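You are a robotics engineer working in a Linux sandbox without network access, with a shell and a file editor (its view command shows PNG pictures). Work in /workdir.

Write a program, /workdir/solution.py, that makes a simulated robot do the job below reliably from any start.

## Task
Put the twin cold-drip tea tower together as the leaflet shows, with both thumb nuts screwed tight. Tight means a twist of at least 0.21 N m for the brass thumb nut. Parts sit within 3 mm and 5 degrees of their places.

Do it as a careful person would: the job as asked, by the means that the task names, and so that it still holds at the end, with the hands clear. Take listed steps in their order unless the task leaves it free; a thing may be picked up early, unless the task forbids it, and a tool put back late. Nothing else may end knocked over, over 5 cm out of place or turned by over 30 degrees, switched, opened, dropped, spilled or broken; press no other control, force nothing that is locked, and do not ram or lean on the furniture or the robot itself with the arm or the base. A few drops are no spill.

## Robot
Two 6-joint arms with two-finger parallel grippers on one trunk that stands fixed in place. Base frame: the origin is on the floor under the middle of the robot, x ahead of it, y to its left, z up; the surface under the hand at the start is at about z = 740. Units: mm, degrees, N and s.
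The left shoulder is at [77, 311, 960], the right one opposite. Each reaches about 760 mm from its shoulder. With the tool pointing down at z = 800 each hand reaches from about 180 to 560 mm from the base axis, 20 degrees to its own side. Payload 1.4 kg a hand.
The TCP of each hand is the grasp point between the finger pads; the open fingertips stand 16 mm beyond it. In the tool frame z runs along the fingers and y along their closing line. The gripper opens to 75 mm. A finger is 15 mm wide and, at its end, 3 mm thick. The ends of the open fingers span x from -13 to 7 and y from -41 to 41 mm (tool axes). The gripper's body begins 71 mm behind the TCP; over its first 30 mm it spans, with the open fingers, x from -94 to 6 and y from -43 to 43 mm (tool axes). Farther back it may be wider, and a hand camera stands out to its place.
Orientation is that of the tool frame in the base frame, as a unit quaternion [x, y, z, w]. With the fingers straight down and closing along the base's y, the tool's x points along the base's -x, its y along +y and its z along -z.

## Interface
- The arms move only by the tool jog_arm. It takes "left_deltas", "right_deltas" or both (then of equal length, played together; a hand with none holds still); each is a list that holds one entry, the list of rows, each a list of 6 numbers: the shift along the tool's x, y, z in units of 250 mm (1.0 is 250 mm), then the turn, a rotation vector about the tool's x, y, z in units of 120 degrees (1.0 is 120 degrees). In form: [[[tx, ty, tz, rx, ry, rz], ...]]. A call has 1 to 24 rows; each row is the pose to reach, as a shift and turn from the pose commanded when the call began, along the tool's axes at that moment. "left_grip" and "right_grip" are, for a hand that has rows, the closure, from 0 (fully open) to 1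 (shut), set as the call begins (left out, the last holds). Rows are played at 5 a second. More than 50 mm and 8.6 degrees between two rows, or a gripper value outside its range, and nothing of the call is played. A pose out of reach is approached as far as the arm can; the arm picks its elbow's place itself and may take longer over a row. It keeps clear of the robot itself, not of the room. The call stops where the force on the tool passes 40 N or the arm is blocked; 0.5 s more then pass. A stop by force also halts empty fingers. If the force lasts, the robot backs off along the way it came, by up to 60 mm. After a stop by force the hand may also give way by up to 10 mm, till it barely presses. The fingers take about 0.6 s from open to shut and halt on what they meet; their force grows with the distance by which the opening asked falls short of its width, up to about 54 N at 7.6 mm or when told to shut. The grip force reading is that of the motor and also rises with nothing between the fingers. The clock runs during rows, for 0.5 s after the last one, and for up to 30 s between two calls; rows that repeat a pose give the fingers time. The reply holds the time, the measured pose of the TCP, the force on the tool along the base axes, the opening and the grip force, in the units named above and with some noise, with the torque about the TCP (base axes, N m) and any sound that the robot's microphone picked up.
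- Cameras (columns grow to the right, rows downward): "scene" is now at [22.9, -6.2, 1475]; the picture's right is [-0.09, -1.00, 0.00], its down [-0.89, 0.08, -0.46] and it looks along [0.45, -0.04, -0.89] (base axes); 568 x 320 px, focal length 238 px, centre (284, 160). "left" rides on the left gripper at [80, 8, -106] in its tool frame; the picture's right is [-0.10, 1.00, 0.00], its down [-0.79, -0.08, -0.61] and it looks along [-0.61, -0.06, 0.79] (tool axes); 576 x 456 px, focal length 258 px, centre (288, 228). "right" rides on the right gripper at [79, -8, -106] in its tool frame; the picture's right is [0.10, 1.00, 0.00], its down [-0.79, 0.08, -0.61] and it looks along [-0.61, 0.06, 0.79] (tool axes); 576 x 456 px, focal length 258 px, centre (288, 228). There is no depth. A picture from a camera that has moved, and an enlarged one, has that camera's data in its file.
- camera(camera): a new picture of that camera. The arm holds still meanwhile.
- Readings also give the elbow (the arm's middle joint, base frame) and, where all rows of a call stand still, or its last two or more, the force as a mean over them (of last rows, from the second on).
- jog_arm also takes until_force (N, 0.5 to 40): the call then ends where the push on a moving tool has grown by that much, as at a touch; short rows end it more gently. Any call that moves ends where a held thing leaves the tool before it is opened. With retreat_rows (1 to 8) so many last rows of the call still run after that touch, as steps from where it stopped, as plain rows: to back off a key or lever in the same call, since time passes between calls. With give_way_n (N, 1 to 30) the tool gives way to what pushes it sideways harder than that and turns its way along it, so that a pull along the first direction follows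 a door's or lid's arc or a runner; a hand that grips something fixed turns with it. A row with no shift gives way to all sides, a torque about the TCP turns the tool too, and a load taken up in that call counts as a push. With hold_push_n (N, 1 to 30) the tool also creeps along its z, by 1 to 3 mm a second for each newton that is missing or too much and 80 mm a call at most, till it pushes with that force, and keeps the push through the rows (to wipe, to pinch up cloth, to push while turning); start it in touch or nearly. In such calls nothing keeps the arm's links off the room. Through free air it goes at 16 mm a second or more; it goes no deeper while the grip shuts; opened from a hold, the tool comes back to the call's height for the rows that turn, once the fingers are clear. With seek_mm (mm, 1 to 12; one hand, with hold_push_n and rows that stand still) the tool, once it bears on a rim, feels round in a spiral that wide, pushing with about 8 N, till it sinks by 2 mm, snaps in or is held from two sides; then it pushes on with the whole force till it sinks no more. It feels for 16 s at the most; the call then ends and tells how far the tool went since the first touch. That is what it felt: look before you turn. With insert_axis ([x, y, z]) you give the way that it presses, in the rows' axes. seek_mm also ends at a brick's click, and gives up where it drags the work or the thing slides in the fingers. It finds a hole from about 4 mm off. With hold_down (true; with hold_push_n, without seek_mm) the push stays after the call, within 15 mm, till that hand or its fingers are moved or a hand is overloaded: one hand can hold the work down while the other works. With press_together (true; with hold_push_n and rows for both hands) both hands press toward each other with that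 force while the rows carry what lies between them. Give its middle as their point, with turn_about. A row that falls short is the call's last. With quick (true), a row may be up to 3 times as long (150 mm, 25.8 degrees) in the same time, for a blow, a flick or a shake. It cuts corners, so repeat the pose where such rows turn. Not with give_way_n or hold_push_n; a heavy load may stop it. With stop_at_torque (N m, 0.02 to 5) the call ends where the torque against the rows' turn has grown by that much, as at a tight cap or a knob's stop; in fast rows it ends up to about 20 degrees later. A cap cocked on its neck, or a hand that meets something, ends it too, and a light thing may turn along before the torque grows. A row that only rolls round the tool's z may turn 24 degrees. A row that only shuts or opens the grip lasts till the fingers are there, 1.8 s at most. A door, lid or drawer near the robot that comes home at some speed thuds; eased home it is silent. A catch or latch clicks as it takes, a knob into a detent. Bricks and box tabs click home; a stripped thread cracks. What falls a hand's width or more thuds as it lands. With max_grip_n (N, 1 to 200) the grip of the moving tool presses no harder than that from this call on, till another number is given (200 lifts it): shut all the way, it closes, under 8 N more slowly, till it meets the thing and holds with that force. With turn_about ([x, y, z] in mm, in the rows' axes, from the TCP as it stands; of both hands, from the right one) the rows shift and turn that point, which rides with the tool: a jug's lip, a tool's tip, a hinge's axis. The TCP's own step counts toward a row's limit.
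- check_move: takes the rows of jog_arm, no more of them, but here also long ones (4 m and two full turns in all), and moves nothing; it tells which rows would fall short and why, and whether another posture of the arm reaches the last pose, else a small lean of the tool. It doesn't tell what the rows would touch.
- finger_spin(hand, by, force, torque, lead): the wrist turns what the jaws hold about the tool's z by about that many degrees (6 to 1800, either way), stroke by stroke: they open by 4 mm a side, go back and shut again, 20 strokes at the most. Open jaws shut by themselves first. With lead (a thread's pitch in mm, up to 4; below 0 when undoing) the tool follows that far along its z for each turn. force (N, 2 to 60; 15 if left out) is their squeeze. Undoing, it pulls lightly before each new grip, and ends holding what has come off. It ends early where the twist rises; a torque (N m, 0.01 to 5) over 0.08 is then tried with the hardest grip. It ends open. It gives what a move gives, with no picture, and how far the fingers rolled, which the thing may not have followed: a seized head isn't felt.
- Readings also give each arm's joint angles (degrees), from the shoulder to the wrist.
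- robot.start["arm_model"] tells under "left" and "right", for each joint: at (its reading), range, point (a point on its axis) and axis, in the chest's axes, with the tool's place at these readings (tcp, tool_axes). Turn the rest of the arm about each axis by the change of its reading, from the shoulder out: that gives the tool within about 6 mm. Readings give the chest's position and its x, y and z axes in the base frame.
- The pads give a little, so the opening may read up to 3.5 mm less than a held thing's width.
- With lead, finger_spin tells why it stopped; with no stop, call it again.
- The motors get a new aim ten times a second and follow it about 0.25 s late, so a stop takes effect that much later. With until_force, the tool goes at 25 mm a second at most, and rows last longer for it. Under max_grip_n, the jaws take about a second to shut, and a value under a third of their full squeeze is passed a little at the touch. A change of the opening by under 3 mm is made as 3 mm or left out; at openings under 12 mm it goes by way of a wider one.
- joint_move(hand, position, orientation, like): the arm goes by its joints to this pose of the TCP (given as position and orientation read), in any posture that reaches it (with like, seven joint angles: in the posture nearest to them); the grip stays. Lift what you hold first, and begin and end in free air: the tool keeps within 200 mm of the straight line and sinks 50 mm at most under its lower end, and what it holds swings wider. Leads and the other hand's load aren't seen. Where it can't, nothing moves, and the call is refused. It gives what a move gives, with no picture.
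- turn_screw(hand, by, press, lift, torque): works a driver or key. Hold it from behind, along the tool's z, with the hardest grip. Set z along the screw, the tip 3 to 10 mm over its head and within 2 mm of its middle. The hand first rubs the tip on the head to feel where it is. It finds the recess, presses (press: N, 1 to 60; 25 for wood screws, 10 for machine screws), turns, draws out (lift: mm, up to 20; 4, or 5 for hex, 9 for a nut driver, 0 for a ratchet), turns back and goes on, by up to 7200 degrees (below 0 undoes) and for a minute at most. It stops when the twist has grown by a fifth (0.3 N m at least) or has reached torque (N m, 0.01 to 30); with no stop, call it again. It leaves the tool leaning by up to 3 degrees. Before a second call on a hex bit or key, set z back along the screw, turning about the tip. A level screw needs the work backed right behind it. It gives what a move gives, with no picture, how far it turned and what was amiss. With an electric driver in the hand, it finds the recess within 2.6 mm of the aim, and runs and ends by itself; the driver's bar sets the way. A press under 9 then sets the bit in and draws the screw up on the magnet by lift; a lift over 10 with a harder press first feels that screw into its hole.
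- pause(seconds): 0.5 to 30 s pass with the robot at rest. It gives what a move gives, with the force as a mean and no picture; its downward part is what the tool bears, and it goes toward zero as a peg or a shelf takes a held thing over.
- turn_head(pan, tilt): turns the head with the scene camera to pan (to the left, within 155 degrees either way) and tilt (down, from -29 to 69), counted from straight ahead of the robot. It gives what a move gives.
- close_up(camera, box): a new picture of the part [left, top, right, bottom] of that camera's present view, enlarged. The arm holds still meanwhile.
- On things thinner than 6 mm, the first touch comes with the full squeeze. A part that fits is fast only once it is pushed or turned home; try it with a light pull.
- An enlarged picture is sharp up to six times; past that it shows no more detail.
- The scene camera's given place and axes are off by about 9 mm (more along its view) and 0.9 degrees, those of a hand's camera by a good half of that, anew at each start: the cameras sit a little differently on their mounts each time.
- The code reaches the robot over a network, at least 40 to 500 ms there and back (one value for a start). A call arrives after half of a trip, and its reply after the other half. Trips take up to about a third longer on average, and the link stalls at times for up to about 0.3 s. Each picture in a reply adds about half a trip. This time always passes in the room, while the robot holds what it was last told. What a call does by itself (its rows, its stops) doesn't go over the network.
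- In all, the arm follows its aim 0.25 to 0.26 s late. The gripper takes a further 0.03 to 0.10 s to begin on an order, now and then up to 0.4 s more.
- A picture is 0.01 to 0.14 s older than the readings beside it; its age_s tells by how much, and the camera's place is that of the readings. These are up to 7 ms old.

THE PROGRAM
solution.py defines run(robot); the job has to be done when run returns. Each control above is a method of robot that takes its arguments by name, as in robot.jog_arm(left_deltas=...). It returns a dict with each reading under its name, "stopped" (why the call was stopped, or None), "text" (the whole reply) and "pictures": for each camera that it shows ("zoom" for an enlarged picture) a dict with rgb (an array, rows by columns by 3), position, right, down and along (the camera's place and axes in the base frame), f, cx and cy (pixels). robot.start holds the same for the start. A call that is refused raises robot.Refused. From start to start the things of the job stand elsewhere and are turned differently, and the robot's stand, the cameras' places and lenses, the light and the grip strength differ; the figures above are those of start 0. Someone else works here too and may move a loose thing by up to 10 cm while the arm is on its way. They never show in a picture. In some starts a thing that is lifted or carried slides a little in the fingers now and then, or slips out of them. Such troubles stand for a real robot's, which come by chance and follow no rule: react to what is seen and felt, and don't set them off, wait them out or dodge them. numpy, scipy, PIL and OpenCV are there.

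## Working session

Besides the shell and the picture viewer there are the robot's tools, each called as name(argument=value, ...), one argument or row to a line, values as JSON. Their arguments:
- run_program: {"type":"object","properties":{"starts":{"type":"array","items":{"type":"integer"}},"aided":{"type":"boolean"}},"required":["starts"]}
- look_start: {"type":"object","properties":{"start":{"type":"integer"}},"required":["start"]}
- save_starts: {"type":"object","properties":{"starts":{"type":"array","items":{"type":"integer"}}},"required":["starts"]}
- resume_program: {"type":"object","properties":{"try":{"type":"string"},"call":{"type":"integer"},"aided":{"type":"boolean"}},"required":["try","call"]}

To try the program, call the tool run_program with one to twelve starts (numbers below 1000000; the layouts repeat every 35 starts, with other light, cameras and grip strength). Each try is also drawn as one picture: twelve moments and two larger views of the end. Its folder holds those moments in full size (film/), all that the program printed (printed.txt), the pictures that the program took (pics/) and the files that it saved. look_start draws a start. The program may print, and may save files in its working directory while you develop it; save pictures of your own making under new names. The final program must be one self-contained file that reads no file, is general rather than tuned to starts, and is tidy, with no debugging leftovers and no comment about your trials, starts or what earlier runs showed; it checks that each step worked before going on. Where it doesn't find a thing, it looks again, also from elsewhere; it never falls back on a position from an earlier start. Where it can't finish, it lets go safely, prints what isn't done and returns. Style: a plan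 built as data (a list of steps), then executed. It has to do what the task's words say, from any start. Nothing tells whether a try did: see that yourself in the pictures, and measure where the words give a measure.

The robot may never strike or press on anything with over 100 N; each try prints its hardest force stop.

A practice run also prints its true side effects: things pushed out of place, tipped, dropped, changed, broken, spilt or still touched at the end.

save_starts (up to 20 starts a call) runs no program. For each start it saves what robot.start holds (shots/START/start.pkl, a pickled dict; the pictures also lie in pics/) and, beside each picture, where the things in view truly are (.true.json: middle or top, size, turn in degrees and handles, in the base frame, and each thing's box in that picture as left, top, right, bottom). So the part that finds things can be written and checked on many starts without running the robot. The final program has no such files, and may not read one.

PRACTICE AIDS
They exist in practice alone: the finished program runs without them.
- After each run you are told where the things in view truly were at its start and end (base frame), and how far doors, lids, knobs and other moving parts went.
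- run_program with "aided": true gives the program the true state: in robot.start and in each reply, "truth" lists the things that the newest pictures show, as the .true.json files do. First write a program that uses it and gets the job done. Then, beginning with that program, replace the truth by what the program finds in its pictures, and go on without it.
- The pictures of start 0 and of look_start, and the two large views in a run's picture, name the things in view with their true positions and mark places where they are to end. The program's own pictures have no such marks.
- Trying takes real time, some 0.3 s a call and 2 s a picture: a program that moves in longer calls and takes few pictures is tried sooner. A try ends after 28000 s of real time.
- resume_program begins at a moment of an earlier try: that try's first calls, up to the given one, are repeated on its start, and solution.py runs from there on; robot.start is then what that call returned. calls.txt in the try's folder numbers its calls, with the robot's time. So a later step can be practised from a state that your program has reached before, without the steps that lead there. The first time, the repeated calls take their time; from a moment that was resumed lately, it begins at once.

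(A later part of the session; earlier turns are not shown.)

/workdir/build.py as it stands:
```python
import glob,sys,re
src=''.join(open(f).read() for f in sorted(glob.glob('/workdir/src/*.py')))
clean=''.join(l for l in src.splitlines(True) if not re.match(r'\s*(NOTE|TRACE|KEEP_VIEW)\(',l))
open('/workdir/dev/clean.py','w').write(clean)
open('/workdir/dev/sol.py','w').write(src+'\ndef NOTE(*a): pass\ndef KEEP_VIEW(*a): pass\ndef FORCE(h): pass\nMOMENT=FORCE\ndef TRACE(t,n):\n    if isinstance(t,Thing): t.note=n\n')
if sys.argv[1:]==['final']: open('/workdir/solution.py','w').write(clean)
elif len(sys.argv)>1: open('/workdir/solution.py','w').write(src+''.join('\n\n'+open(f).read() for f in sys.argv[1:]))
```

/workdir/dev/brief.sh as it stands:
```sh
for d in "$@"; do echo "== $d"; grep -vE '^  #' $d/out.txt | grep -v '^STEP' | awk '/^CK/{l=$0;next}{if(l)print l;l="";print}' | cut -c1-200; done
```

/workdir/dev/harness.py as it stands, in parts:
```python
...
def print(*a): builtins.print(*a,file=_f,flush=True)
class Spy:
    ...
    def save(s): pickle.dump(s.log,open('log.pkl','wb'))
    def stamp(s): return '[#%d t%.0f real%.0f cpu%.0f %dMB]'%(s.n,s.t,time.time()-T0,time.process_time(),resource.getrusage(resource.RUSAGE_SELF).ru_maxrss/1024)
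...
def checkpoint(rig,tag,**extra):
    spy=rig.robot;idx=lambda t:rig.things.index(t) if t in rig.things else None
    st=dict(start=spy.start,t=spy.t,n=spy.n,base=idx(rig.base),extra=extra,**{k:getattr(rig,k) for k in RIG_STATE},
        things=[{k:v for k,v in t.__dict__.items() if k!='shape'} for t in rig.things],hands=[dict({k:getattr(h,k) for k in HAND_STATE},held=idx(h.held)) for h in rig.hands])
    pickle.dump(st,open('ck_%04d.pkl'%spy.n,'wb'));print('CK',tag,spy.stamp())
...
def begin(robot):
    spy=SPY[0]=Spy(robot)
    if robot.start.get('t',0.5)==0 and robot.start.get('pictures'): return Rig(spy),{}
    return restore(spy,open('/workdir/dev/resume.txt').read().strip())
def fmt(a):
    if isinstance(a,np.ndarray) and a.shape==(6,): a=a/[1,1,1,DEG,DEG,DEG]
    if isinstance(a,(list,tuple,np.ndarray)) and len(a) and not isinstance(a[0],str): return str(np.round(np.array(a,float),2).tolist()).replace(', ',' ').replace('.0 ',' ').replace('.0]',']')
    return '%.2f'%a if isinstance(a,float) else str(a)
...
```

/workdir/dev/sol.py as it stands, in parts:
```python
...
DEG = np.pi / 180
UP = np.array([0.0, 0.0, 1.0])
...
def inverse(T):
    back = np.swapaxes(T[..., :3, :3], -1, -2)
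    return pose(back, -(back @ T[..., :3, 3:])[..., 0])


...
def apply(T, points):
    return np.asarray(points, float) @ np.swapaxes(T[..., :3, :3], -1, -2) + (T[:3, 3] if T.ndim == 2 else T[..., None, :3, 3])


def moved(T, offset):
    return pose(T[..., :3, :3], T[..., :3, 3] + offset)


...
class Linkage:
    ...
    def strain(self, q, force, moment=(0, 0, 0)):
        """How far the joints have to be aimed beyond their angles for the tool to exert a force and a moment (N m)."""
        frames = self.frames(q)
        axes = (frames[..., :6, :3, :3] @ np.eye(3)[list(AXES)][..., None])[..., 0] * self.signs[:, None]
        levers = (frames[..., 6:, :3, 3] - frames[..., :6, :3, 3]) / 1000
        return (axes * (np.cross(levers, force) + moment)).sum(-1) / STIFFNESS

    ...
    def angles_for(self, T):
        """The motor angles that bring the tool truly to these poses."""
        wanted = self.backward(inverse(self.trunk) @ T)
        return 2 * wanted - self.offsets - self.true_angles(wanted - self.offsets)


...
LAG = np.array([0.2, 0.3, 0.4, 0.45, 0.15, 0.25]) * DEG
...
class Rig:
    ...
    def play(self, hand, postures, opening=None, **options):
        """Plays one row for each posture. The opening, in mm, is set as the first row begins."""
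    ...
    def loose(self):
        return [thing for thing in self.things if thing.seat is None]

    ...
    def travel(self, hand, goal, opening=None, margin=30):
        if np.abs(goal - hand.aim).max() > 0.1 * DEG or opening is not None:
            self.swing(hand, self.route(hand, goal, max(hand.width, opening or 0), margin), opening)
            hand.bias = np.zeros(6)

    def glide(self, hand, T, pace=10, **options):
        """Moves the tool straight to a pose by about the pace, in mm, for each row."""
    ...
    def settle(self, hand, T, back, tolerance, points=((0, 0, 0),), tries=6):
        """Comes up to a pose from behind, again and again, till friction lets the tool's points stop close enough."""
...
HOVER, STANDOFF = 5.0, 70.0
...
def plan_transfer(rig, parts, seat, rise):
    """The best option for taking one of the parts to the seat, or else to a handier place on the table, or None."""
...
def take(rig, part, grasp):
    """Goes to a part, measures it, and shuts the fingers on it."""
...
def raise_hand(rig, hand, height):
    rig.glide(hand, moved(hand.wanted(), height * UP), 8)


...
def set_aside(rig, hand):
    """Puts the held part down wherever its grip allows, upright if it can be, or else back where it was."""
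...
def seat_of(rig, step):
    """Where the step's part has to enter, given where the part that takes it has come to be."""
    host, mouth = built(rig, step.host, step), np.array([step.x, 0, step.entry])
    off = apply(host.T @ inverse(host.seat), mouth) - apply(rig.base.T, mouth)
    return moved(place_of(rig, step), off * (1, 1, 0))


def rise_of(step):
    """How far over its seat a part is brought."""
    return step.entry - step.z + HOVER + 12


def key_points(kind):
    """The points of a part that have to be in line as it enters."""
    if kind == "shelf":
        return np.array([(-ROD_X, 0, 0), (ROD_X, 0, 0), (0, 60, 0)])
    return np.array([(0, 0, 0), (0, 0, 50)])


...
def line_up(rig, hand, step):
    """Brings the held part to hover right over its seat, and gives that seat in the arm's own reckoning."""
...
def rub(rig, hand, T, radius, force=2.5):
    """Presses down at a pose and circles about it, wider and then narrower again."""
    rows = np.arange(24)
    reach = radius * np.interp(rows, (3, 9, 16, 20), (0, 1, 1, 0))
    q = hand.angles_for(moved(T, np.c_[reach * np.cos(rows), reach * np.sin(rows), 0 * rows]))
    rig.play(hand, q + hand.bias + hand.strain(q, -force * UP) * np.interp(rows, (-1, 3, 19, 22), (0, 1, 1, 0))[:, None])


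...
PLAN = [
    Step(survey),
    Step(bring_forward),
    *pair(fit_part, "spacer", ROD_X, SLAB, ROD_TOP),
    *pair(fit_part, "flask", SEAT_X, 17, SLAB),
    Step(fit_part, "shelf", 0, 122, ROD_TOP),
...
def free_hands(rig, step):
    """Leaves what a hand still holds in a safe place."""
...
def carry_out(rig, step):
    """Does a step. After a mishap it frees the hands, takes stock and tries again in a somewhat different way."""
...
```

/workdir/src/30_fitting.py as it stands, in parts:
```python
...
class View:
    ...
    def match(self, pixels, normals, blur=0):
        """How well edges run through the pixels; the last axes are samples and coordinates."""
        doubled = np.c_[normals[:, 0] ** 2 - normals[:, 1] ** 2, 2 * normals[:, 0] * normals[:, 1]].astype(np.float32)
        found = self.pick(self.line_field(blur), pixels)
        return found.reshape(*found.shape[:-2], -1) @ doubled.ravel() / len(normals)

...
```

```bash
cd /workdir; cat > dev/stat_lower.py <<'E'
import sys,re,collections
C=collections.defaultdict(collections.Counter)
for d in sys.argv[1:]:
    kind=None;seq=[];ent=False
    def flush():
        global seq
        if seq:
            ok=seq[-1][2]<seq[-1][1];C[kind,'enter' if ent else 'home'][('ok%d'%len(seq)) if ok else 'fail']+=1
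            if len(seq)>1: print(d[-3:],kind,'enter' if ent else 'home',last,[(s[2],s[3]) for s in seq],seq[0][:2])
        seq=[]
    for l in open(d+'/out.txt'):
        m=re.match(r'STEP \d+ .*: (\w+)',l)
        if m: flush();kind=m[1]
        m=re.match(r'  #(\d+) lower (\S+) (\S+) height (\S+) \[(\S+) (\S+)',l)
        if m:
            if seq and float(m[2])!=seq[0][0]: flush();ent=False
            seq.append((float(m[2]),float(m[3]),float(m[4]),(float(m[5]),float(m[6]))));last=m[1]
        elif ' hover ' in l: flush();ent=True
        elif 'entered?' in l or 'home?' in l: flush();ent=False
    flush()
for k in C: print(k,dict(C[k]))
E
python3 dev/stat_lower.py runs/030_start1{43,61,63,64,66,67,69,45,53,41} | cut -c1-200
```

```text
143 spacer home 128 [(4.94, (-1.08, -0.8)), (0.27, (-1.88, 1.13))] (0.0, 3.5)
143 spacer home 173 [(5.39, (1.48, -1.95)), (1.59, (0.41, -2.45))] (0.0, 3.5)
143 shelf home 308 [(5.43, (-1.11, 0.83)), (0.64, (-1.17, 1.13))] (0.0, 3.5)
143 spacer home 517 [(7.94, (-3.03, 2.38)), (1.68, (-1.81, 0.31))] (0.0, 3.5)
143 nut enter 666 [(9.65, (-0.35, -1.49)), (-0.21, (0.39, 0.75))] (3.5, 8.0)
161 spacer home 106 [(5.35, (-1.84, 4.03)), (1.88, (-0.54, 1.74))] (0.0, 3.5)
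161 shelf home 241 [(6.26, (-0.76, 1.85)), (0.5, (-0.06, 2.79))] (0.0, 3.5)
161 filter home 348 [(3.79, (0.7, -0.29)), (-0.12, (-0.78, 0.01))] (0.0, 3.5)
161 spacer home 430 [(64.01, (-3.03, -2.77)), (57.98, (-2.38, -2.52))] (53.95, 62.95)
161 spacer home 433 [(8.66, (-3.01, -3.74)), (6.0, (-3.72, -2.51)), (1.53, (-2.83, -3.2))] (0.0, 3.5)
161 spacer home 470 [(3.55, (-1.07, 0.61)), (0.27, (-0.72, 0.73))] (0.0, 3.5)
161 shelf home 522 [(12.91, (0.24, -1.26)), (6.91, (0.09, 0.24)), (1.74, (0.09, 0.81))] (0.0, 3.5)
161 nut enter 560 [(9.17, (-1.48, -1.23)), (9.39, (-1.71, -3.2)), (9.54, (-1.21, -1.76))] (3.5, 8.0)
161 nut enter 571 [(9.96, (-1.79, -1.48)), (9.89, (-1.37, -1.92)), (-0.35, (0.11, 1.69))] (3.5, 8.0)
161 nut enter 604 [(9.72, (-0.31, -1.45)), (9.91, (0.22, -1.38)), (0.12, (-0.56, 1.13))] (3.5, 8.0)
161 needle home 953 [(3.86, (0.01, -0.3)), (1.96, (-0.84, 0.81))] (0.0, 3.5)
163 spacer home 101 [(129.11, (-0.52, 0.25)), (122.36, (-0.11, -0.55))] (119.64, 128.64)
163 spacer home 105 [(7.02, (-2.06, -0.1)), (1.96, (-1.08, -0.9))] (0.0, 3.5)
163 spacer home 144 [(3.67, (0.58, 0.66)), (1.64, (-1.75, -0.44))] (0.0, 3.5)
163 shelf home 285 [(7.96, (-0.52, 1.02)), (2.34, (-0.94, 0.19))] (0.0, 3.5)
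163 filter home 393 [(4.97, (-0.3, 0.32)), (1.27, (0.17, -0.18))] (0.0, 3.5)
163 spacer home 476 [(11.33, (-1.0, 1.28)), (2.68, (-0.16, 0.5))] (0.0, 3.5)
163 nut enter 604 [(10.12, (-1.91, 0.97)), (10.26, (-0.54, 3.12)), (-0.14, (1.54, 0.98))] (3.5, 8.0)
163 tank home 808 [(7.85, (-0.66, -0.95)), (1.68, (-0.47, -0.87))] (0.0, 3.5)
163 lid enter 936 [(5.41, (-0.23, -1.17)), (5.14, (-1.08, -0.12)), (4.98, (-0.83, -0.41))] (0.0, 4.5)
163 lid enter 955 [(5.26, (-0.15, -1.36)), (4.98, (-0.55, -0.68)), (5.0, (-0.39, -0.14))] (0.0, 4.5)
163 lid enter 966 [(5.68, (-2.62, -1.27)), (5.14, (-1.3, -0.17)), (5.24, (-0.82, -0.33))] (0.0, 4.5)
163 lid enter 993 [(5.43, (-0.5, -1.34)), (4.94, (-0.89, -0.81)), (4.87, (-0.84, -0.42))] (0.0, 4.5)
163 lid enter 1004 [(5.82, (-1.28, -0.92)), (5.28, (-0.54, -0.09)), (5.48, (-1.87, 1.03))] (0.0, 4.5)
163 needle home 1083 [(5.26, (0.72, -0.91)), (1.56, (0.09, -0.95))] (0.0, 3.5)
164 spacer enter 91 [(239.9, (-0.0, 0.2)), (230.74, (0.13, -0.24))] (235.0, 239.5)
164 spacer home 97 [(125.77, (1.03, -0.06)), (116.77, (2.24, 0.12))] (116.31, 125.31)
164 spacer home 101 [(5.38, (0.04, 2.02)), (1.81, (1.53, -0.71))] (0.0, 3.5)
164 flask enter 217 [(2.7, (1.08, -2.43)), (2.73, (2.8, -2.22)), (2.89, (3.24, -2.81))] (0.0, 2.5)
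164 shelf home 262 [(7.47, (0.05, -1.25)), (0.78, (0.26, -0.51))] (0.0, 3.5)
164 spacer enter 484 [(127.73, (-0.91, 1.18)), (120.59, (-0.96, 0.99))] (123.0, 127.5)
164 spacer home 490 [(8.16, (-0.8, -0.24)), (2.66, (-0.77, -0.06))] (0.0, 3.5)
164 shelf home 585 [(6.96, (0.64, -1.78)), (2.03, (-0.73, 0.09))] (0.0, 3.5)
164 nut enter 641 [(9.98, (-0.47, -0.64)), (0.3, (1.07, -1.43))] (3.5, 8.0)
164 needle home 970 [(5.97, (-0.83, 2.72)), (0.77, (1.06, 0.23))] (0.0, 3.5)
164 needle home 1021 [(6.47, (0.22, -0.13)), (2.9, (0.05, 0.41))] (0.0, 3.5)
166 spacer home 101 [(6.22, (0.8, -0.2)), (1.44, (-0.52, 2.77))] (0.0, 3.5)
166 flask enter 203 [(5.18, (-1.29, 0.15)), (4.82, (-0.06, -1.0)), (5.23, (-0.58, -1.95))] (0.0, 2.5)
166 flask enter 233 [(5.17, (-0.22, -0.36)), (5.49, (-0.47, -0.53)), (5.38, (-0.96, -0.91))] (0.0, 2.5)
166 flask enter 245 [(5.43, (-0.33, -1.08)), (5.97, (-2.56, -0.43)), (5.93, (0.14, -3.02))] (0.0, 2.5)
166 shelf home 305 [(6.56, (0.27, 0.04)), (2.39, (0.58, -0.51))] (0.0, 3.5)
166 spacer home 489 [(8.13, (0.27, -0.46)), (0.9, (-0.16, 2.22))] (0.0, 3.5)
166 lid enter 900 [(5.97, (0.56, 0.24)), (5.12, (-0.42, -1.61)), (5.01, (1.29, -1.76))] (0.0, 4.5)
166 lid home 915 [(3.61, (0.52, -1.56)), (1.6, (0.21, -1.21))] (0.0, 3.5)
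166 needle home 976 [(6.47, (0.81, 0.36)), (0.66, (0.21, 3.54))] (0.0, 3.5)
167 shelf home 237 [(5.0, (0.5, 0.63)), (2.0, (-0.13, -0.07))] (0.0, 3.5)
167 filter home 330 [(3.76, (-0.76, -0.54)), (1.66, (-0.56, -0.46))] (0.0, 3.5)
167 spacer home 405 [(3.81, (0.69, 1.65)), (1.51, (0.66, 2.1))] (0.0, 3.5)
167 shelf home 475 [(4.12, (0.42, 0.88)), (3.18, (0.13, 1.05))] (0.0, 3.5)
167 nut enter 506 [(9.64, (-2.13, -0.05)), (9.97, (-0.85, 3.2)), (9.67, (-1.16, 2.75))] (3.5, 8.0)
167 nut enter 522 [(9.68, (-1.85, 0.01)), (9.89, (-0.98, 1.93)), (9.69, (-1.03, 2.55))] (3.5, 8.0)
167 nut enter 537 [(9.75, (-2.15, 0.79)), (9.77, (-1.4, 2.67)), (9.86, (-2.48, -0.06))] (3.5, 8.0)
167 nut enter 553 [(9.3, (-1.06, 1.09)), (9.75, (-1.05, 2.02)), (9.53, (-2.02, -0.25))] (3.5, 8.0)
167 nut enter 568 [(9.5, (-0.64, 0.07)), (9.46, (-0.8, 0.2)), (-0.42, (0.76, -0.0))] (3.5, 8.0)
167 lid enter 867 [(5.32, (-2.2, -2.24)), (1.13, (-0.93, -1.28))] (0.0, 4.5)
169 spacer home 90 [(7.53, (-2.03, 0.98)), (3.33, (-0.64, 2.28))] (0.0, 3.5)
169 spacer home 125 [(3.74, (-1.27, 1.18)), (1.4, (1.13, 1.63))] (0.0, 3.5)
169 shelf enter 239 [(139.89, (-0.02, 0.15)), (133.89, (0.67, -0.64))] (135.0, 139.5)
169 shelf home 245 [(97.79, (-2.2, 1.17)), (97.86, (-1.93, 1.58)), (97.26, (-2.13, 1.9))] (73.32, 82.32)
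169 shelf home 251 [(83.37, (-1.56, -0.3)), (83.23, (-0.01, -0.69)), (82.49, (-0.95, 0.61))] (45.78, 54.78)
169 shelf home 258 [(5.31, (-0.38, -0.7)), (4.24, (-0.07, -1.58)), (4.07, (0.0, -1.34))] (0.0, 3.5)
169 spacer home 421 [(4.86, (-0.85, -0.06)), (2.25, (1.13, -1.71))] (0.0, 3.5)
169 shelf enter 500 [(32.31, (-0.26, -2.57)), (26.99, (-0.88, 1.25))] (23.0, 27.5)
169 lid home 819 [(3.59, (-0.33, -1.65)), (2.23, (-0.58, -1.34))] (0.0, 3.5)
169 needle home 892 [(5.82, (0.74, -0.85)), (0.61, (-0.51, -1.46))] (0.0, 3.5)
169 needle home 921 [(3.99, (2.43, 1.16)), (1.87, (3.07, 1.09))] (0.0, 3.5)
145 spacer home 94 [(3.55, (-1.09, 1.86)), (1.34, (0.86, -0.52))] (0.0, 3.5)
145 shelf home 236 [(5.45, (-0.62, 0.96)), (2.31, (-0.13, 0.35))] (0.0, 3.5)
153 shelf home 268 [(7.13, (-0.86, 1.7)), (1.61, (-0.87, 1.99))] (0.0, 3.5)
153 spacer home 452 [(7.3, (1.17, -2.1)), (1.33, (0.95, -1.25))] (0.0, 3.5)
141 spacer enter 106 [(240.75, (0.08, 1.32)), (232.36, (0.23, 0.29))] (235.0, 239.5)
141 spacer home 112 [(126.97, (0.77, 2.42)), (119.9, (0.54, 1.0))] (117.48, 126.48)
141 spacer home 117 [(6.82, (1.22, 3.03)), (4.04, (1.36, 3.4)), (2.05, (1.18, 3.02))] (0.0, 3.5)
141 spacer home 157 [(36.26, (3.07, 3.31)), (36.07, (3.0, 2.08)), (34.54, (4.97, 1.06))] (18.98, 27.98)
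141 spacer home 163 [(8.96, (-1.22, 1.12)), (5.67, (-2.38, 1.02)), (1.58, (-1.79, 0.72))] (0.0, 3.5)
('spacer', 'enter') {'ok1': 33, 'ok2': 3}
('spacer', 'home') {'ok1': 152, 'ok2': 22, 'ok3': 3, 'fail': 1}
('flask', 'enter') {'ok1': 19, 'fail': 4}
('shelf', 'enter') {'ok1': 14, 'ok2': 2}
('shelf', 'home') {'ok1': 45, 'ok2': 10, 'ok3': 1, 'fail': 3}
('chamber', 'enter') {'ok1': 17}
('chamber', 'home') {'ok1': 17}
('filter', 'enter') {'ok1': 16}
('filter', 'home') {'ok1': 38, 'ok2': 3}
('nut', 'enter') {'ok1': 8, 'ok2': 2, 'fail': 5, 'ok3': 4}
('nut', 'home') {'ok1': 8}
('tank', 'enter') {'ok1': 14}
('tank', 'home') {'ok1': 14, 'ok2': 1}
('lid', 'enter') {'ok1': 13, 'fail': 6, 'ok2': 1}
('lid', 'home') {'ok1': 11, 'ok2': 2}
('needle', 'enter') {'ok1': 15}
('needle', 'home') {'ok1': 21, 'ok2': 7}
```

```bash
cd /workdir; bash dev/brief.sh runs/030_start1{43,61,63,64,66,67,69} | cut -c1-130; ls runs/030_start161/v | grep lost; awk '/^STEP 22/{p=1} p' runs/030_start161/out.txt | cut -c1-170 | head -50
```

```text
== runs/030_start143
CK done 5 [#240 t550 real795 cpu102 211MB]
   STOP 251 jog_arm stopped in row 7 (left hand): the held thing left the tool; the commanded pose is now the measured one
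   TEXT 251 ['stopped in row 7 (left hand): the held thing left the tool; the commanded pose is now the measured one']
fit part: shelf at 0 mm along, 122 mm up: stopped in row 7 (left hand): the held thing left the tool; the commanded pose is now th
CK done 15 [#673 t1393 real1938 cpu234 254MB]
   STOP 722 jog_arm stopped in row 8 (right hand): the torque grew by the amount asked; the commanded pose is now the measured one
   TEXT 722 ['stopped in row 8 (right hand): the torque grew by the amount asked; the commanded pose is now the measured one']
   STOP 727 jog_arm stopped in row 8 (right hand): the torque grew by the amount asked; the commanded pose is now the measured one
   TEXT 727 ['stopped in row 8 (right hand): the torque grew by the amount asked; the commanded pose is now the measured one']
CK done 16 [#732 t1655 real2395 cpu246 260MB]
   STOP 777 jog_arm stopped in row 15 (right hand): the torque grew by the amount asked; the commanded pose is now the measured on
   TEXT 777 ['stopped in row 15 (right hand): the torque grew by the amount asked; the commanded pose is now the measured one']
   STOP 782 jog_arm stopped in row 8 (right hand): the torque grew by the amount asked; the commanded pose is now the measured one
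   TEXT 782 ['stopped in row 8 (right hand): the torque grew by the amount asked; the commanded pose is now the measured one']
CK done 21 [#981 t2288 real3194 cpu309 264MB]
fit part: needle at -45 mm along, 253 mm up: the needle cannot be made out between the fingers
CK done 22 [#1025 t2367 real3273 cpu319 264MB]
fit part: needle at 45 mm along, 253 mm up: the needle cannot be made out between the fingers
CK done 23 [#1068 t2443 real3357 cpu330 264MB]
FINISHED
END [#1070 t2451 real3360 cpu330 264MB]
== runs/030_start161
CK done 15 [#611 t1215 real1852 cpu212 248MB]
   STOP 658 jog_arm stopped in row 8 (right hand): the torque grew by the amount asked; the commanded pose is now the measured one
   TEXT 658 ['stopped in row 8 (right hand): the torque grew by the amount asked; the commanded pose is now the measured one']
   STOP 663 jog_arm stopped in row 11 (right hand): the torque grew by the amount asked; the commanded pose is now the measured on
   TEXT 663 ['stopped in row 11 (right hand): the torque grew by the amount asked; the commanded pose is now the measured one']
CK done 16 [#668 t1465 real2244 cpu223 248MB]
   STOP 715 jog_arm stopped in row 16 (left hand): the torque grew by the amount asked; the commanded pose is now the measured one
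   TEXT 715 ['stopped in row 16 (left hand): the torque grew by the amount asked; the commanded pose is now the measured one']
   STOP 720 jog_arm stopped in row 11 (left hand): the torque grew by the amount asked; the commanded pose is now the measured one
   TEXT 720 ['stopped in row 11 (left hand): the torque grew by the amount asked; the commanded pose is now the measured one']
CK done 21 [#859 t1976 real2876 cpu275 248MB]
fit part: needle at -45 mm along, 253 mm up: the needle cannot be made out between the fingers
CK done 22 [#918 t2076 real2993 cpu288 250MB]
fit part: needle at 45 mm along, 253 mm up: the needle cannot be made out between the fingers
CK done 23 [#973 t2170 real3121 cpu301 251MB]
FINISHED
END [#976 t2179 real3128 cpu301 252MB]
== runs/030_start163
CK done 9 [#400 t803 real1212 cpu141 246MB]
fit part: filter at 45 mm along, 139 mm up: the filter cannot be made out between the fingers
CK done 12 [#512 t1008 real1525 cpu173 246MB]
fit part: shelf at 0 mm along, 234 mm up: the left arm fell short
CK done 15 [#643 t1262 real1877 cpu211 246MB]
   STOP 702 jog_arm stopped in row 16 (left hand): the torque grew by the amount asked; the commanded pose is now the measured one
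   TEXT 702 ['stopped in row 16 (left hand): the torque grew by the amount asked; the commanded pose is now the measured one']
   STOP 707 jog_arm stopped in row 8 (left hand): the torque grew by the amount asked; the commanded pose is now the measured one
   TEXT 707 ['stopped in row 8 (left hand): the torque grew by the amount asked; the commanded pose is now the measured one']
CK done 16 [#712 t1544 real2395 cpu220 247MB]
   STOP 759 jog_arm stopped in row 14 (left hand): the torque grew by the amount asked; the commanded pose is now the measured one
   TEXT 759 ['stopped in row 14 (left hand): the torque grew by the amount asked; the commanded pose is now the measured one']
   STOP 764 jog_arm stopped in row 8 (left hand): the torque grew by the amount asked; the commanded pose is now the measured one
   TEXT 764 ['stopped in row 8 (left hand): the torque grew by the amount asked; the commanded pose is now the measured one']
CK done 18 [#815 t1897 real2856 cpu244 253MB]
fit part: tank at 45 mm along, 226 mm up: the tank is not where it was
CK done 20 [#907 t2059 real3111 cpu269 258MB]
fit part: lid at 45 mm along, 311 mm up: the lid does not enter
CK done 21 [#1056 t2375 real3577 cpu316 270MB]
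fit part: needle at -45 mm along, 253 mm up: the needle cannot be made out between the fingers
CK done 22 [#1103 t2460 real3661 cpu325 271MB]
fit part: needle at 45 mm along, 253 mm up: the needle cannot be made out between the fingers
CK done 23 [#1148 t2534 real3768 cpu335 277MB]
FINISHED
END [#1151 t2545 real3773 cpu336 278MB]
== runs/030_start164
CK done 3 [#145 t328 real570 cpu68 213MB]
fit part: flask at -45 mm along, 17 mm up: the flask has moved
CK done 7 [#298 t660 real988 cpu117 213MB]
   STOP 311 jog_arm stopped in row 5 (right hand): the held thing left the tool; the commanded pose is now the measured one
   TEXT 311 ['stopped in row 5 (right hand): the held thing left the tool; the commanded pose is now the measured one']
fit part: chamber at 45 mm along, 114 mm up: stopped in row 5 (right hand): the held thing left the tool; the commanded pose is no
CK done 15 [#696 t1503 real2066 cpu234 270MB]
   STOP 744 jog_arm stopped in row 12 (right hand): the torque grew by the amount asked; the commanded pose is now the measured on
   TEXT 744 ['stopped in row 12 (right hand): the torque grew by the amount asked; the commanded pose is now the measured one']
   STOP 749 jog_arm stopped in row 8 (right hand): the torque grew by the amount asked; the commanded pose is now the measured one
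   TEXT 749 ['stopped in row 8 (right hand): the torque grew by the amount asked; the commanded pose is now the measured one']
CK done 16 [#754 t1770 real2504 cpu244 270MB]
   STOP 803 jog_arm stopped in row 8 (left hand): the torque grew by the amount asked; the commanded pose is now the measured one
   TEXT 803 ['stopped in row 8 (left hand): the torque grew by the amount asked; the commanded pose is now the measured one']
   STOP 808 jog_arm stopped in row 8 (left hand): the torque grew by the amount asked; the commanded pose is now the measured one
   TEXT 808 ['stopped in row 8 (left hand): the torque grew by the amount asked; the commanded pose is now the measured one']
CK done 21 [#946 t2299 real3211 cpu287 270MB]
fit part: needle at -45 mm along, 253 mm up: the needle cannot be made out between the fingers
CK done 22 [#990 t2388 real3291 cpu296 270MB]
fit part: needle at 45 mm along, 253 mm up: the needle cannot be made out between the fingers
CK done 23 [#1041 t2492 real3404 cpu308 270MB]
FINISHED
END [#1044 t2504 real3410 cpu309 270MB]
== runs/030_start166
CK done 12 [#527 t986 real1481 cpu168 244MB]
fit part: shelf at 0 mm along, 234 mm up: the left arm fell short
CK done 15 [#687 t1280 real1826 cpu205 265MB]
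   STOP 740 jog_arm stopped in row 12 (right hand): the torque grew by the amount asked; the commanded pose is now the measured on
   TEXT 740 ['stopped in row 12 (right hand): the torque grew by the amount asked; the commanded pose is now the measured one']
   STOP 745 jog_arm stopped in row 8 (right hand): the torque grew by the amount asked; the commanded pose is now the measured one
   TEXT 745 ['stopped in row 8 (right hand): the torque grew by the amount asked; the commanded pose is now the measured one']
CK done 16 [#750 t1550 real2233 cpu217 265MB]
   STOP 798 jog_arm stopped in row 11 (left hand): the torque grew by the amount asked; the commanded pose is now the measured one
   TEXT 798 ['stopped in row 11 (left hand): the torque grew by the amount asked; the commanded pose is now the measured one']
   STOP 803 jog_arm stopped in row 8 (left hand): the torque grew by the amount asked; the commanded pose is now the measured one
   TEXT 803 ['stopped in row 8 (left hand): the torque grew by the amount asked; the commanded pose is now the measured one']
CK done 22 [#989 t2148 real3055 cpu281 265MB]
fit part: needle at 45 mm along, 253 mm up: something is in the left hand's way
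fit part: needle at 45 mm along, 253 mm up: the needle cannot be made out between the fingers
CK done 23 [#1117 t2386 real3456 cpu309 267MB]
FINISHED
END [#1120 t2398 real3462 cpu309 267MB]
== runs/030_start167
CK done 13 [#482 t988 real1509 cpu180 240MB]
fit part: nut at -112 mm along, 254 mm up: the nut cannot be made out between the fingers
CK done 15 [#618 t1265 real2000 cpu206 240MB]
   STOP 665 jog_arm stopped in row 11 (left hand): the torque grew by the amount asked; the commanded pose is now the measured one
   TEXT 665 ['stopped in row 11 (left hand): the torque grew by the amount asked; the commanded pose is now the measured one']
   STOP 670 jog_arm stopped in row 8 (left hand): the torque grew by the amount asked; the commanded pose is now the measured one
   TEXT 670 ['stopped in row 8 (left hand): the torque grew by the amount asked; the commanded pose is now the measured one']
CK done 16 [#675 t1519 real2415 cpu213 240MB]
   STOP 722 jog_arm stopped in row 12 (left hand): the torque grew by the amount asked; the commanded pose is now the measured one
   TEXT 722 ['stopped in row 12 (left hand): the torque grew by the amount asked; the commanded pose is now the measured one']
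   STOP 727 jog_arm stopped in row 8 (left hand): the torque grew by the amount asked; the commanded pose is now the measured one
   TEXT 727 ['stopped in row 8 (left hand): the torque grew by the amount asked; the commanded pose is now the measured one']
CK done 21 [#877 t2072 real3142 cpu273 240MB]
fit part: needle at -45 mm along, 253 mm up: the needle cannot be made out between the fingers
CK done 22 [#921 t2153 real3245 cpu283 276MB]
fit part: needle at 45 mm along, 253 mm up: the needle cannot be made out between the fingers
CK done 23 [#971 t2242 real3335 cpu298 276MB]
FINISHED
END [#974 t2254 real3341 cpu298 276MB]
== runs/030_start169
CK done 15 [#591 t1183 real1781 cpu213 240MB]
   STOP 656 jog_arm stopped in row 8 (right hand): the torque grew by the amount asked; the commanded pose is now the measured one
   TEXT 656 ['stopped in row 8 (right hand): the torque grew by the amount asked; the commanded pose is now the measured one']
   STOP 661 jog_arm stopped in row 7 (right hand): the torque grew by the amount asked; the commanded pose is now the measured one
   TEXT 661 ['stopped in row 7 (right hand): the torque grew by the amount asked; the commanded pose is now the measured one']
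CK done 16 [#666 t1511 real2352 cpu222 240MB]
   STOP 715 jog_arm stopped in row 8 (left hand): the torque grew by the amount asked; the commanded pose is now the measured one
   TEXT 715 ['stopped in row 8 (left hand): the torque grew by the amount asked; the commanded pose is now the measured one']
   STOP 720 jog_arm stopped in row 8 (left hand): the torque grew by the amount asked; the commanded pose is now the measured one
   TEXT 720 ['stopped in row 8 (left hand): the torque grew by the amount asked; the commanded pose is now the measured one']
CK done 22 [#899 t2105 real3174 cpu289 240MB]
fit part: needle at 45 mm along, 253 mm up: the needle cannot be made out between the fingers
CK done 23 [#938 t2175 real3253 cpu299 252MB]
FINISHED
END [#940 t2183 real3256 cpu299 253MB]
0899_lost.jpg
0899_lost.pkl
0955_lost.jpg
0955_lost.pkl
STEP 22 fit part: needle at -45 mm along, 253 mm up
  #859 grasp left 24.09 10.39 [422.37 271.22 743] [90.5 18 6] 80.00 [-4.18 -4.18 91.54] [341.15 -77.43 993]
  #864    locate needle 3 [0.88 0.9] [112 34]
  #864    locate needle 12 [0.88 0.9] [112 34]
  #864 confirm ne:0.88/112 | ne:0.90/34
  #864 confirmed [-0.92 -0.57 0.2 0.04 -0.06 0]
  #869 at grasp [1 -1.84 -3.44 0.05 0.24 -0.31]
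  #870 shut [0.45 0.39 -3.73 -0.55 0.06 0.24] 16.50
  #872 tower 2 0.83 886 [-0.4 0.35 0 0 0 -0.04]
  #875    locate needle 2 [0.76 0.64] [129 42]
  #875    locate needle 7 [0.76 0.68] [131 42]
  #875 sight ne:0.74/129 TW:0.00/0 li:0.00/0 | ne:0.66/42 TW:0.82/308 li:0.92/92
  #875 doubt [1.75 1.75] grip change [-1.78 0.5 -1.51 -0.02 -1.62 -0.14]
  #881    locate needle 2 [0.75 0.59] [128 41]
  #881    locate needle 7 [0.76 0.59] [129 42]
  #881 sight ne:0.73/127 TW:0.00/0 li:0.81/56 | ne:0.56/45 TW:0.82/294 li:0.92/76
  #881 doubt [0.54 0.6] grip change [0.25 0.58 -0.94 -0.07 0.18 0.11]
  #881 hover 2.01 3.16 [1.3 1.54 80.16 0.35 -0.55 -0.08]
  #887    locate needle 2 [0.78 0.59] [130 43]
  #887    locate needle 7 [0.78 0.58] [130 43]
  #887 sight ne:0.76/128 TW:0.00/0 li:0.83/42 | ne:0.56/47 TW:0.83/294 li:0.92/80
  #887 doubt [0.49 0.57] grip change [1.31 -0.13 -0.6 0.03 -0.3 -0.11]
  #887 hover 1.36 4.57 [0.01 1.36 81.57 0.19 0.46 0.24]
  #892    locate needle 2 [0.77 0.62] [130 43]
  #892    locate needle 7 [0.77 0.57] [131 43]
  #892 sight ne:0.75/130 TW:0.00/0 li:0.88/40 | ne:0.62/47 TW:0.83/297 li:0.91/82
  #892 doubt [0.53 0.56] grip change [0.06 -0.02 -0.19 0.02 0.01 -0.09]
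  #892 hover 0.28 4.53 [-0.28 0.03 81.53 0.15 0.08 0.23]
  #893 lower 70 74.50 height 70.44 [0.72 0.99 70.44 0.01 0.15 0.22] [1 -1.3 1.1]
  #895    locate needle 2 [0.73 0.65] [128 43]
  #895    locate needle 7 [0.73 0.66] [128 41]
  #895 sight ne:0.72/125 TW:0.00/0 li:0.95/81 | ne:0.66/45 TW:0.82/294 li:0.90/73
  #895 doubt [0.48 0.45] grip change [-0.09 0.05 -0.08 -0.02 0.55 0.08]
  #895 entered? [0.94 70.73] 77
  #895 home? 2.76 70.73
  #896 lower 55.73 64.73 height 57.34 [0.93 -0.79 57.34 -0.12 0.16 0.31] [3.3 -4.4 4.3]
  #897 lower 0 3.50 height 2.99 [1.48 1.18 2.99 -0.32 0.47 0.17] [0.1 -0.4 1]
  #899    locate needle 2 [0 0] [10 0]
  #899    locate needle 7 [0 0] [10 0]
  #899    locate needle 16 [0 0] [10 0]
fit part: needle at -45 mm along, 253 mm up: the needle cannot be made out between the fingers
  #914 tower 2 0.81 1042 [-0.82 0.54 0 0 0 -0.01]
  #918    locate needle 3 [0.92 0.82] [52 85]
  #918    locate needle 10 [0.94 0.82] [52 84]
  #918 seated TW:0.78/886 ne:0.92/52 | TW:0.71/529 ne:0.82/85
  #918 seated 1.69 0.62 [1.69 0 0.62 -0.98 -0.56 0.41]
CK done 22 [#918 t2076 real2993 cpu288 250MB]
STEP 23 fit part: needle at 45 mm along, 253 mm up
  #918 grasp left 24.34 10.41 [423.32 211.22 743] [90.5 18 6] 80.00 [-5.12 -2.95 91.54] [339.54 11.13 993]
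  #923    locate needle 3 [0.91 0.89] [119 36]
```

```bash
cd /workdir; cat dev/x1.py; cat > dev/x2.py <<'E'
def rub2(rig,hand,T,radius,force,mu,lag):
    rows=np.arange(24);share=np.interp(rows,(1,19,22),(0,1,0));ph=rig.random.uniform(0,6.3)
    e=np.c_[np.cos(rows+ph),np.sin(rows+ph),0*rows];t=np.c_[-e[:,1],e[:,0],0*rows]
    q=hand.angles_for(moved(T,radius*share[:,None]*e));on=np.interp(rows,(-1,2,20,23),(0,1,1,0))[:,None];mv=np.interp(rows,(0,3,20,22),(0,1,1,0))[:,None]
    F=on*(-force*UP)+mv*mu*force*t
    st=np.array([hand.strain(a,f) for a,f in zip(q,F)])
    rig.play(hand,q+hand.bias+st+lag*mv*LAG*np.tanh(np.gradient(q,axis=0)/(0.05*DEG)))
def trial(rig,hand,step,seat,variant,off):
    depth=step.entry-step.z;points=key_points(step.kind);S=moved(seat,off)
    rig.glide(hand,moved(seat,(depth+HOVER+4)*UP)@inverse(hand.grip),5)
    rig.settle(hand,moved(S,(depth+HOVER)*UP)@inverse(hand.grip),UP,0.8,apply(hand.grip,points),3)
    h0=apply(inverse(seat),hand.held.T[:3,3])
    rig.glide(hand,moved(S,max(depth-7,0)*UP)@inverse(hand.grip),2)
    h1=apply(inverse(seat),hand.held.T[:3,3]);h2=h1;res='direct'
    if h1[2]>depth-2.5:
        T=moved(S,(h1[2]-1.0)*UP)@inverse(hand.grip)
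        if variant=='A': rub(rig,hand,moved(S,max(depth-7,0,h1[2]-6)*UP)@inverse(hand.grip),4.5)
        elif variant=='B': rub2(rig,hand,T,8,1.5,0,0)
        elif variant=='C': rub2(rig,hand,T,4,1.5,0.35,1)
        elif variant=='D': rub2(rig,hand,T,5,0.8,0.35,1)
        elif variant=='E': rub2(rig,hand,T,5,2.5,0.5,1)
        rig.glide(hand,moved(S,max(depth-4,0)*UP)@inverse(hand.grip),2)
        h2=apply(inverse(seat),hand.held.T[:3,3]);res='IN' if h2[2]<depth-2.5 else 'out'
    print('TRIAL',step.kind,variant,res,fmt(h0),fmt(h1),fmt(h2))
    return res,h2
def run(robot):
    rig,extra=begin(robot);spy=rig.robot
    try:
        if not extra: carry_out(rig,PLAN[0]);checkpoint(rig,'done 0',step=1)
        for step,count in ((PLAN[4],15),(PLAN[14+rig.random.integers(2)],30)):
          try:
            parts=[t for t in rig.loose() if t.kind==step.kind];seat=seat_of(rig,step)
            op=plan_transfer(rig,parts,seat,rise_of(step));hand=op.grasp.hand
            take(rig,op.part,op.grasp);raise_hand(rig,hand,40)
            rig.travel(hand,hand.angles_for(moved(seat,rise_of(step)*UP)@inverse(hand.grip)))
            seat=line_up(rig,hand,step);ins=[]
            for k in range(count):
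                a=rig.random.uniform(0,6.3);c=np.mean(ins,0)*(1,1,0) if ins else np.zeros(3)
                res,h=trial(rig,hand,step,seat,'ABCDE'[k%5],seat[:3,:3]@(c+2.2*np.array([np.cos(a),np.sin(a),0])))
                if res!='out': ins.append(h)
            print('CENTRE',fmt(np.mean(ins,0)),fmt(np.std(ins,0)))
            rig.glide(hand,moved(seat,(step.entry-step.z+15)*UP)@inverse(hand.grip),5)
            set_aside(rig,hand)
          except Trouble as t: print('TROUBLE',t);free_hands(rig,step)
    except Exception: print(traceback.format_exc())
    finally: spy.save();print('END',spy.stamp())
E
python3 build.py dev/harness.py dev/x2.py
```

```text
LAST=1
```

run_program(
  starts=[167,166,161,163],
  aided=true,
)

```text
start 167: the program ran to its end; ended at 133 s after 57 calls; force stops 0; side effects: none; picture: runs/031_start167/film.png
truly, at the start (base frame, mm): slate tower base middle [342.0, 148.0, 872.0], turned 10.0 degrees; walnut shelf middle [241.0, 487.0, 756.0], turned 83.0 degrees; walnut shelf middle [329.0, 420.0, 758.0], turned 90.0 degrees; bamboo spacer middle [433.0, 481.0, 798.0], turned -92.0 degrees; bamboo spacer middle [429.0, 361.0, 798.0], turned -92.0 degrees; glass flask middle [343.0, -127.0, 779.0], turned -130.0 degrees; amber leaf chamber middle [540.0, -278.0, 776.0], turned -179.0 degrees; steel filter middle [223.0, 34.0, 774.0], turned -98.0 degrees; blue water tank middle [395.0, -4.0, 786.0], turned -11.0 degrees; walnut lid middle [258.0, -310.0, 749.0], turned 58.0 degrees; drip needle middle [489.0, 359.0, 790.0], turned -92.0 degrees; bamboo spacer middle [431.0, 421.0, 798.0], turned -92.0 degrees; bamboo spacer middle [426.0, 301.0, 798.0], turned -92.0 degrees; glass flask middle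 [374.0, -247.0, 779.0], turned 102.0 degrees; steel filter middle [230.0, -127.0, 774.0], turned 52.0 degrees; walnut lid middle [617.0, -367.0, 749.0], turned 131.0 degrees
truly, at the end (base frame, mm): slate tower base middle [342.0, 148.0, 872.0], turned 10.0 degrees; walnut shelf middle [241.0, 487.0, 756.0], turned 83.0 degrees; walnut shelf middle [329.0, 420.0, 758.0], turned 90.0 degrees; bamboo spacer middle [433.0, 481.0, 798.0], turned -92.0 degrees; bamboo spacer middle [429.0, 361.0, 798.0], turned -92.0 degrees; glass flask middle [343.0, -127.0, 779.0], turned -130.0 degrees; amber leaf chamber middle [540.0, -278.0, 776.0], turned -179.0 degrees; steel filter middle [223.0, 34.0, 774.0], turned -98.0 degrees; blue water tank middle [395.0, -4.0, 786.0], turned -11.0 degrees; walnut lid middle [258.0, -310.0, 749.0], turned 58.0 degrees; drip needle middle [489.0, 359.0, 790.0], turned -92.0 degrees; bamboo spacer middle [431.0, 421.0, 798.0], turned -92.0 degrees; bamboo spacer middle [426.0, 301.0, 798.0], turned -92.0 degrees; glass flask middle [374.0, -247.0, 779.0], turned 102.0 degrees; amber leaf chamber middle [409.0, -465.0, 776.0], turned 87.0 degrees; steel filter middle [230.0, -127.0, 774.0], turned 52.0 degrees

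start 166: the program ran to its end; ended at 116 s after 59 calls; force stops 0; side effects: none; picture: runs/031_start166/film.png
truly, at the start (base frame, mm): slate tower base middle [462.0, -19.0, 872.0], turned -80.0 degrees; walnut shelf middle [224.0, 203.0, 758.0], turned -86.0 degrees; walnut shelf middle [314.0, 209.0, 758.0], turned -86.0 degrees; bamboo spacer middle [453.0, 356.0, 798.0], turned -84.0 degrees; bamboo spacer middle [467.0, 237.0, 798.0], turned -84.0 degrees; glass flask middle [221.0, -217.0, 779.0], turned -165.0 degrees; amber leaf chamber middle [230.0, -307.0, 776.0], turned -79.0 degrees; steel filter middle [282.0, -4.0, 774.0], turned -105.0 degrees; blue water tank middle [567.0, -228.0, 776.0], turned 122.0 degrees; walnut lid middle [304.0, -509.0, 749.0], turned -120.0 degrees; drip needle middle [526.0, 243.0, 790.0], turned -84.0 degrees; bamboo spacer middle [460.0, 296.0, 798.0], turned -84.0 degrees; bamboo spacer middle [474.0, 177.0, 798.0], turned -84.0 degrees; glass flask middle [222.0, -399.0, 779.0], turned 20.0 degrees; amber leaf chamber middle [564.0, -397.0, 776.0], turned -88.0 degrees; steel filter middle [558.0, -542.0, 774.0], turned -5.0 degrees
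truly, at the end (base frame, mm): slate tower base middle [462.0, -19.0, 872.0], turned -80.0 degrees; walnut shelf middle [224.0, 203.0, 758.0], turned -86.0 degrees; walnut shelf middle [314.0, 209.0, 758.0], turned -86.0 degrees; bamboo spacer middle [453.0, 356.0, 798.0], turned -84.0 degrees; bamboo spacer middle [467.0, 237.0, 798.0], turned -84.0 degrees; glass flask middle [221.0, -217.0, 779.0], turned -165.0 degrees; amber leaf chamber middle [230.0, -307.0, 776.0], turned -79.0 degrees; steel filter middle [282.0, -4.0, 774.0], turned -105.0 degrees; blue water tank middle [567.0, -228.0, 776.0], turned 122.0 degrees; walnut lid middle [304.0, -509.0, 749.0], turned -120.0 degrees; drip needle middle [526.0, 243.0, 790.0], turned -84.0 degrees; bamboo spacer middle [460.0, 296.0, 798.0], turned -84.0 degrees; bamboo spacer middle [474.0, 177.0, 798.0], turned -84.0 degrees; glass flask middle [222.0, -399.0, 779.0], turned 20.0 degrees; amber leaf chamber middle [564.0, -397.0, 776.0], turned -88.0 degrees; steel filter middle [558.0, -542.0, 774.0], turned -5.0 degrees

start 161: the program ran to its end; ended at 120 s after 58 calls; force stops 0; side effects: none; picture: runs/031_start161/film.png
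truly, at the start (base frame, mm): slate tower base middle [343.0, -34.0, 872.0], turned -89.0 degrees; walnut shelf middle [268.0, 272.0, 758.0], turned -92.0 degrees; walnut shelf middle [545.0, 404.0, 746.0], turned 84.0 degrees; bamboo spacer middle [363.0, 390.0, 798.0], turned -89.0 degrees; bamboo spacer middle [366.0, 270.0, 798.0], turned -89.0 degrees; glass flask middle [213.0, 59.0, 779.0], turned -59.0 degrees; amber leaf chamber middle [471.0, -147.0, 776.0], turned 132.0 degrees; steel filter middle [319.0, -413.0, 774.0], turned 175.0 degrees; blue water tank middle [469.0, -40.0, 786.0], turned 152.0 degrees; walnut lid middle [245.0, -309.0, 749.0], turned -57.0 degrees; drip needle middle [426.0, 271.0, 790.0], turned -89.0 degrees; bamboo spacer middle [365.0, 330.0, 798.0], turned -89.0 degrees; bamboo spacer middle [367.0, 210.0, 798.0], turned -89.0 degrees; glass flask middle [413.0, -558.0, 779.0], turned 19.0 degrees; amber leaf chamber middle [232.0, -451.0, 776.0], turned -175.0 degrees; steel filter middle [193.0, -87.0, 774.0], turned -109.0 degrees
truly, at the end (base frame, mm): slate tower base middle [343.0, -34.0, 872.0], turned -89.0 degrees; walnut shelf middle [268.0, 272.0, 758.0], turned -92.0 degrees; walnut shelf middle [545.0, 404.0, 746.0], turned 84.0 degrees; bamboo spacer middle [363.0, 390.0, 798.0], turned -89.0 degrees; bamboo spacer middle [366.0, 270.0, 798.0], turned -89.0 degrees; glass flask middle [213.0, 59.0, 779.0], turned -59.0 degrees; amber leaf chamber middle [471.0, -147.0, 776.0], turned 132.0 degrees; steel filter middle [319.0, -413.0, 774.0], turned 175.0 degrees; blue water tank middle [469.0, -40.0, 786.0], turned 152.0 degrees; walnut lid middle [245.0, -309.0, 749.0], turned -57.0 degrees; drip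 needle middle [426.0, 271.0, 790.0], turned -89.0 degrees; bamboo spacer middle [365.0, 330.0, 798.0], turned -89.0 degrees; bamboo spacer middle [367.0, 210.0, 798.0], turned -89.0 degrees; glass flask middle [413.0, -558.0, 779.0], turned 19.0 degrees; amber leaf chamber middle [232.0, -451.0, 776.0], turned -175.0 degrees; steel filter middle [193.0, -87.0, 774.0], turned -109.0 degrees

start 163: the program ran to its end; ended at 126 s after 60 calls; force stops 0; side effects: none; picture: runs/031_start163/film.png
truly, at the start (base frame, mm): slate tower base middle [445.0, 65.0, 872.0], turned -162.0 degrees; walnut shelf middle [221.0, 86.0, 746.0], turned 93.0 degrees; walnut shelf middle [344.0, 367.0, 758.0], turned -78.0 degrees; bamboo spacer middle [492.0, 401.0, 798.0], turned -88.0 degrees; bamboo spacer middle [496.0, 281.0, 798.0], turned -88.0 degrees; glass flask middle [343.0, -219.0, 779.0], turned -12.0 degrees; amber leaf chamber middle [565.0, -151.0, 776.0], turned -138.0 degrees; steel filter middle [370.0, -136.0, 774.0], turned -30.0 degrees; blue water tank middle [567.0, -551.0, 786.0], turned 166.0 degrees; walnut lid middle [248.0, -372.0, 749.0], turned -103.0 degrees; drip needle middle [556.0, 282.0, 790.0], turned -88.0 degrees; bamboo spacer middle [494.0, 341.0, 798.0], turned -88.0 degrees; bamboo spacer middle [498.0, 221.0, 798.0], turned -88.0 degrees; glass flask middle [246.0, -256.0, 779.0], turned -172.0 degrees; amber leaf chamber middle [372.0, -370.0, 776.0], turned -39.0 degrees; steel filter middle [386.0, -486.0, 774.0], turned 141.0 degrees
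truly, at the end (base frame, mm): slate tower base middle [445.0, 65.0, 872.0], turned -162.0 degrees; walnut shelf middle [221.0, 86.0, 746.0], turned 93.0 degrees; walnut shelf middle [344.0, 367.0, 758.0], turned -78.0 degrees; bamboo spacer middle [492.0, 401.0, 798.0], turned -88.0 degrees; bamboo spacer middle [496.0, 281.0, 798.0], turned -88.0 degrees; glass flask middle [343.0, -219.0, 779.0], turned -12.0 degrees; amber leaf chamber middle [565.0, -151.0, 776.0], turned -138.0 degrees; steel filter middle [370.0, -136.0, 774.0], turned -30.0 degrees; blue water tank middle [567.0, -551.0, 786.0], turned 166.0 degrees; walnut lid middle [248.0, -372.0, 749.0], turned -103.0 degrees; drip needle middle [556.0, 282.0, 790.0], turned -88.0 degrees; bamboo spacer middle [494.0, 341.0, 798.0], turned -88.0 degrees; bamboo spacer middle [498.0, 221.0, 798.0], turned -88.0 degrees; glass flask middle [246.0, -256.0, 779.0], turned -172.0 degrees; amber leaf chamber middle [372.0, -370.0, 776.0], turned -39.0 degrees; steel filter middle [386.0, -486.0, 774.0], turned 141.0 degrees
```

```bash
cd /workdir; tail -22 runs/031_start167/out.txt | cut -c1-200
```

```text
Traceback (most recent call last):
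  File "solution.py", line 2407, in run
    if not extra: carry_out(rig,PLAN[0]);checkpoint(rig,'done 0',step=1)
                  ~~~~~~~~~^^^^^^^^^^^^^
  File "solution.py", line 2257, in carry_out
    step.action(rig, step)
    ~~~~~~~~~~~^^^^^^^^^^^
  File "solution.py", line 1523, in survey
    calibrate(rig, base, view)
    ~~~~~~~~~^^^^^^^^^^^^^^^^^
  File "solution.py", line 1380, in calibrate
    TRACE(fit, "calibration")
    ~~~~~^^^^^^^^^^^^^^^^^^^^
  File "solution.py", line 2351, in TRACE
    viz.sheet([viz.overlay(fit,[s for s in fit.tried if s.view is v],1) for v in views[(name=='calibration'):]],'v/%04d_%s.jpg'%(SPY[0].n,name),1800)
               ~~~~~~~~~~~^^^^^^^^^^^^^^^^^^^^^^^^^^^^^^^^^^^^^^^^^^^^^
  File "/workdir/dev/viz.py", line 8, in overlay
    ok=np.abs(((s.targets-px)*s.normals).sum(1))<max(1,s.tolerance) if s.used and len(s.targets)==len(px) else np.zeros(len(px),bool)
                                                 ~~~^^^^^^^^^^^^^^^
ValueError: The truth value of an array with more than one element is ambiguous. Use a.any() or a.all()

END [#57 t132 real93 cpu13 175MB]
```

```bash
cd /workdir; sed -i 's/<max(1,s.tolerance)/<np.maximum(1,s.tolerance)/' dev/viz.py; grep -n 'tolerance\|\.scale' dev/viz.py src/*.py | cut -c1-140; python3 build.py dev/harness.py dev/x2.py
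```

```text
dev/viz.py:8:        ok=np.abs(((s.targets-px)*s.normals).sum(1))<np.maximum(1,s.tolerance) if s.used and len(s.targets)==len(px) else np.ze
src/30_fitting.py:173:        s.count, s.scale = len(s.points), s.view.f / apply(inverse(camera) @ T, s.points)[:, 2]
src/30_fitting.py:183:            s.tolerance = np.hypot(0.35 * reach, s.slack * s.scale)
src/30_fitting.py:184:            s.quality = np.mean(s.clear * np.exp(-0.5 * offsets ** 2 / (0.8 ** 2 + (2 * s.slack * s.scale) ** 2)))
src/30_fitting.py:192:                trust = s.clear ** 2 / (1 + (misses / s.tolerance) ** 2) ** 2
src/30_fitting.py:193:                shared = (0.2 ** 2 + (s.slack * s.scale) ** 2) * np.bincount(s.edges, trust)[s.edges]
src/50_rig.py:254:    def settle(self, hand, T, back, tolerance, points=((0, 0, 0),), tries=6):
src/50_rig.py:265:            if miss < tolerance * (1 + 0.15 * attempt):
```

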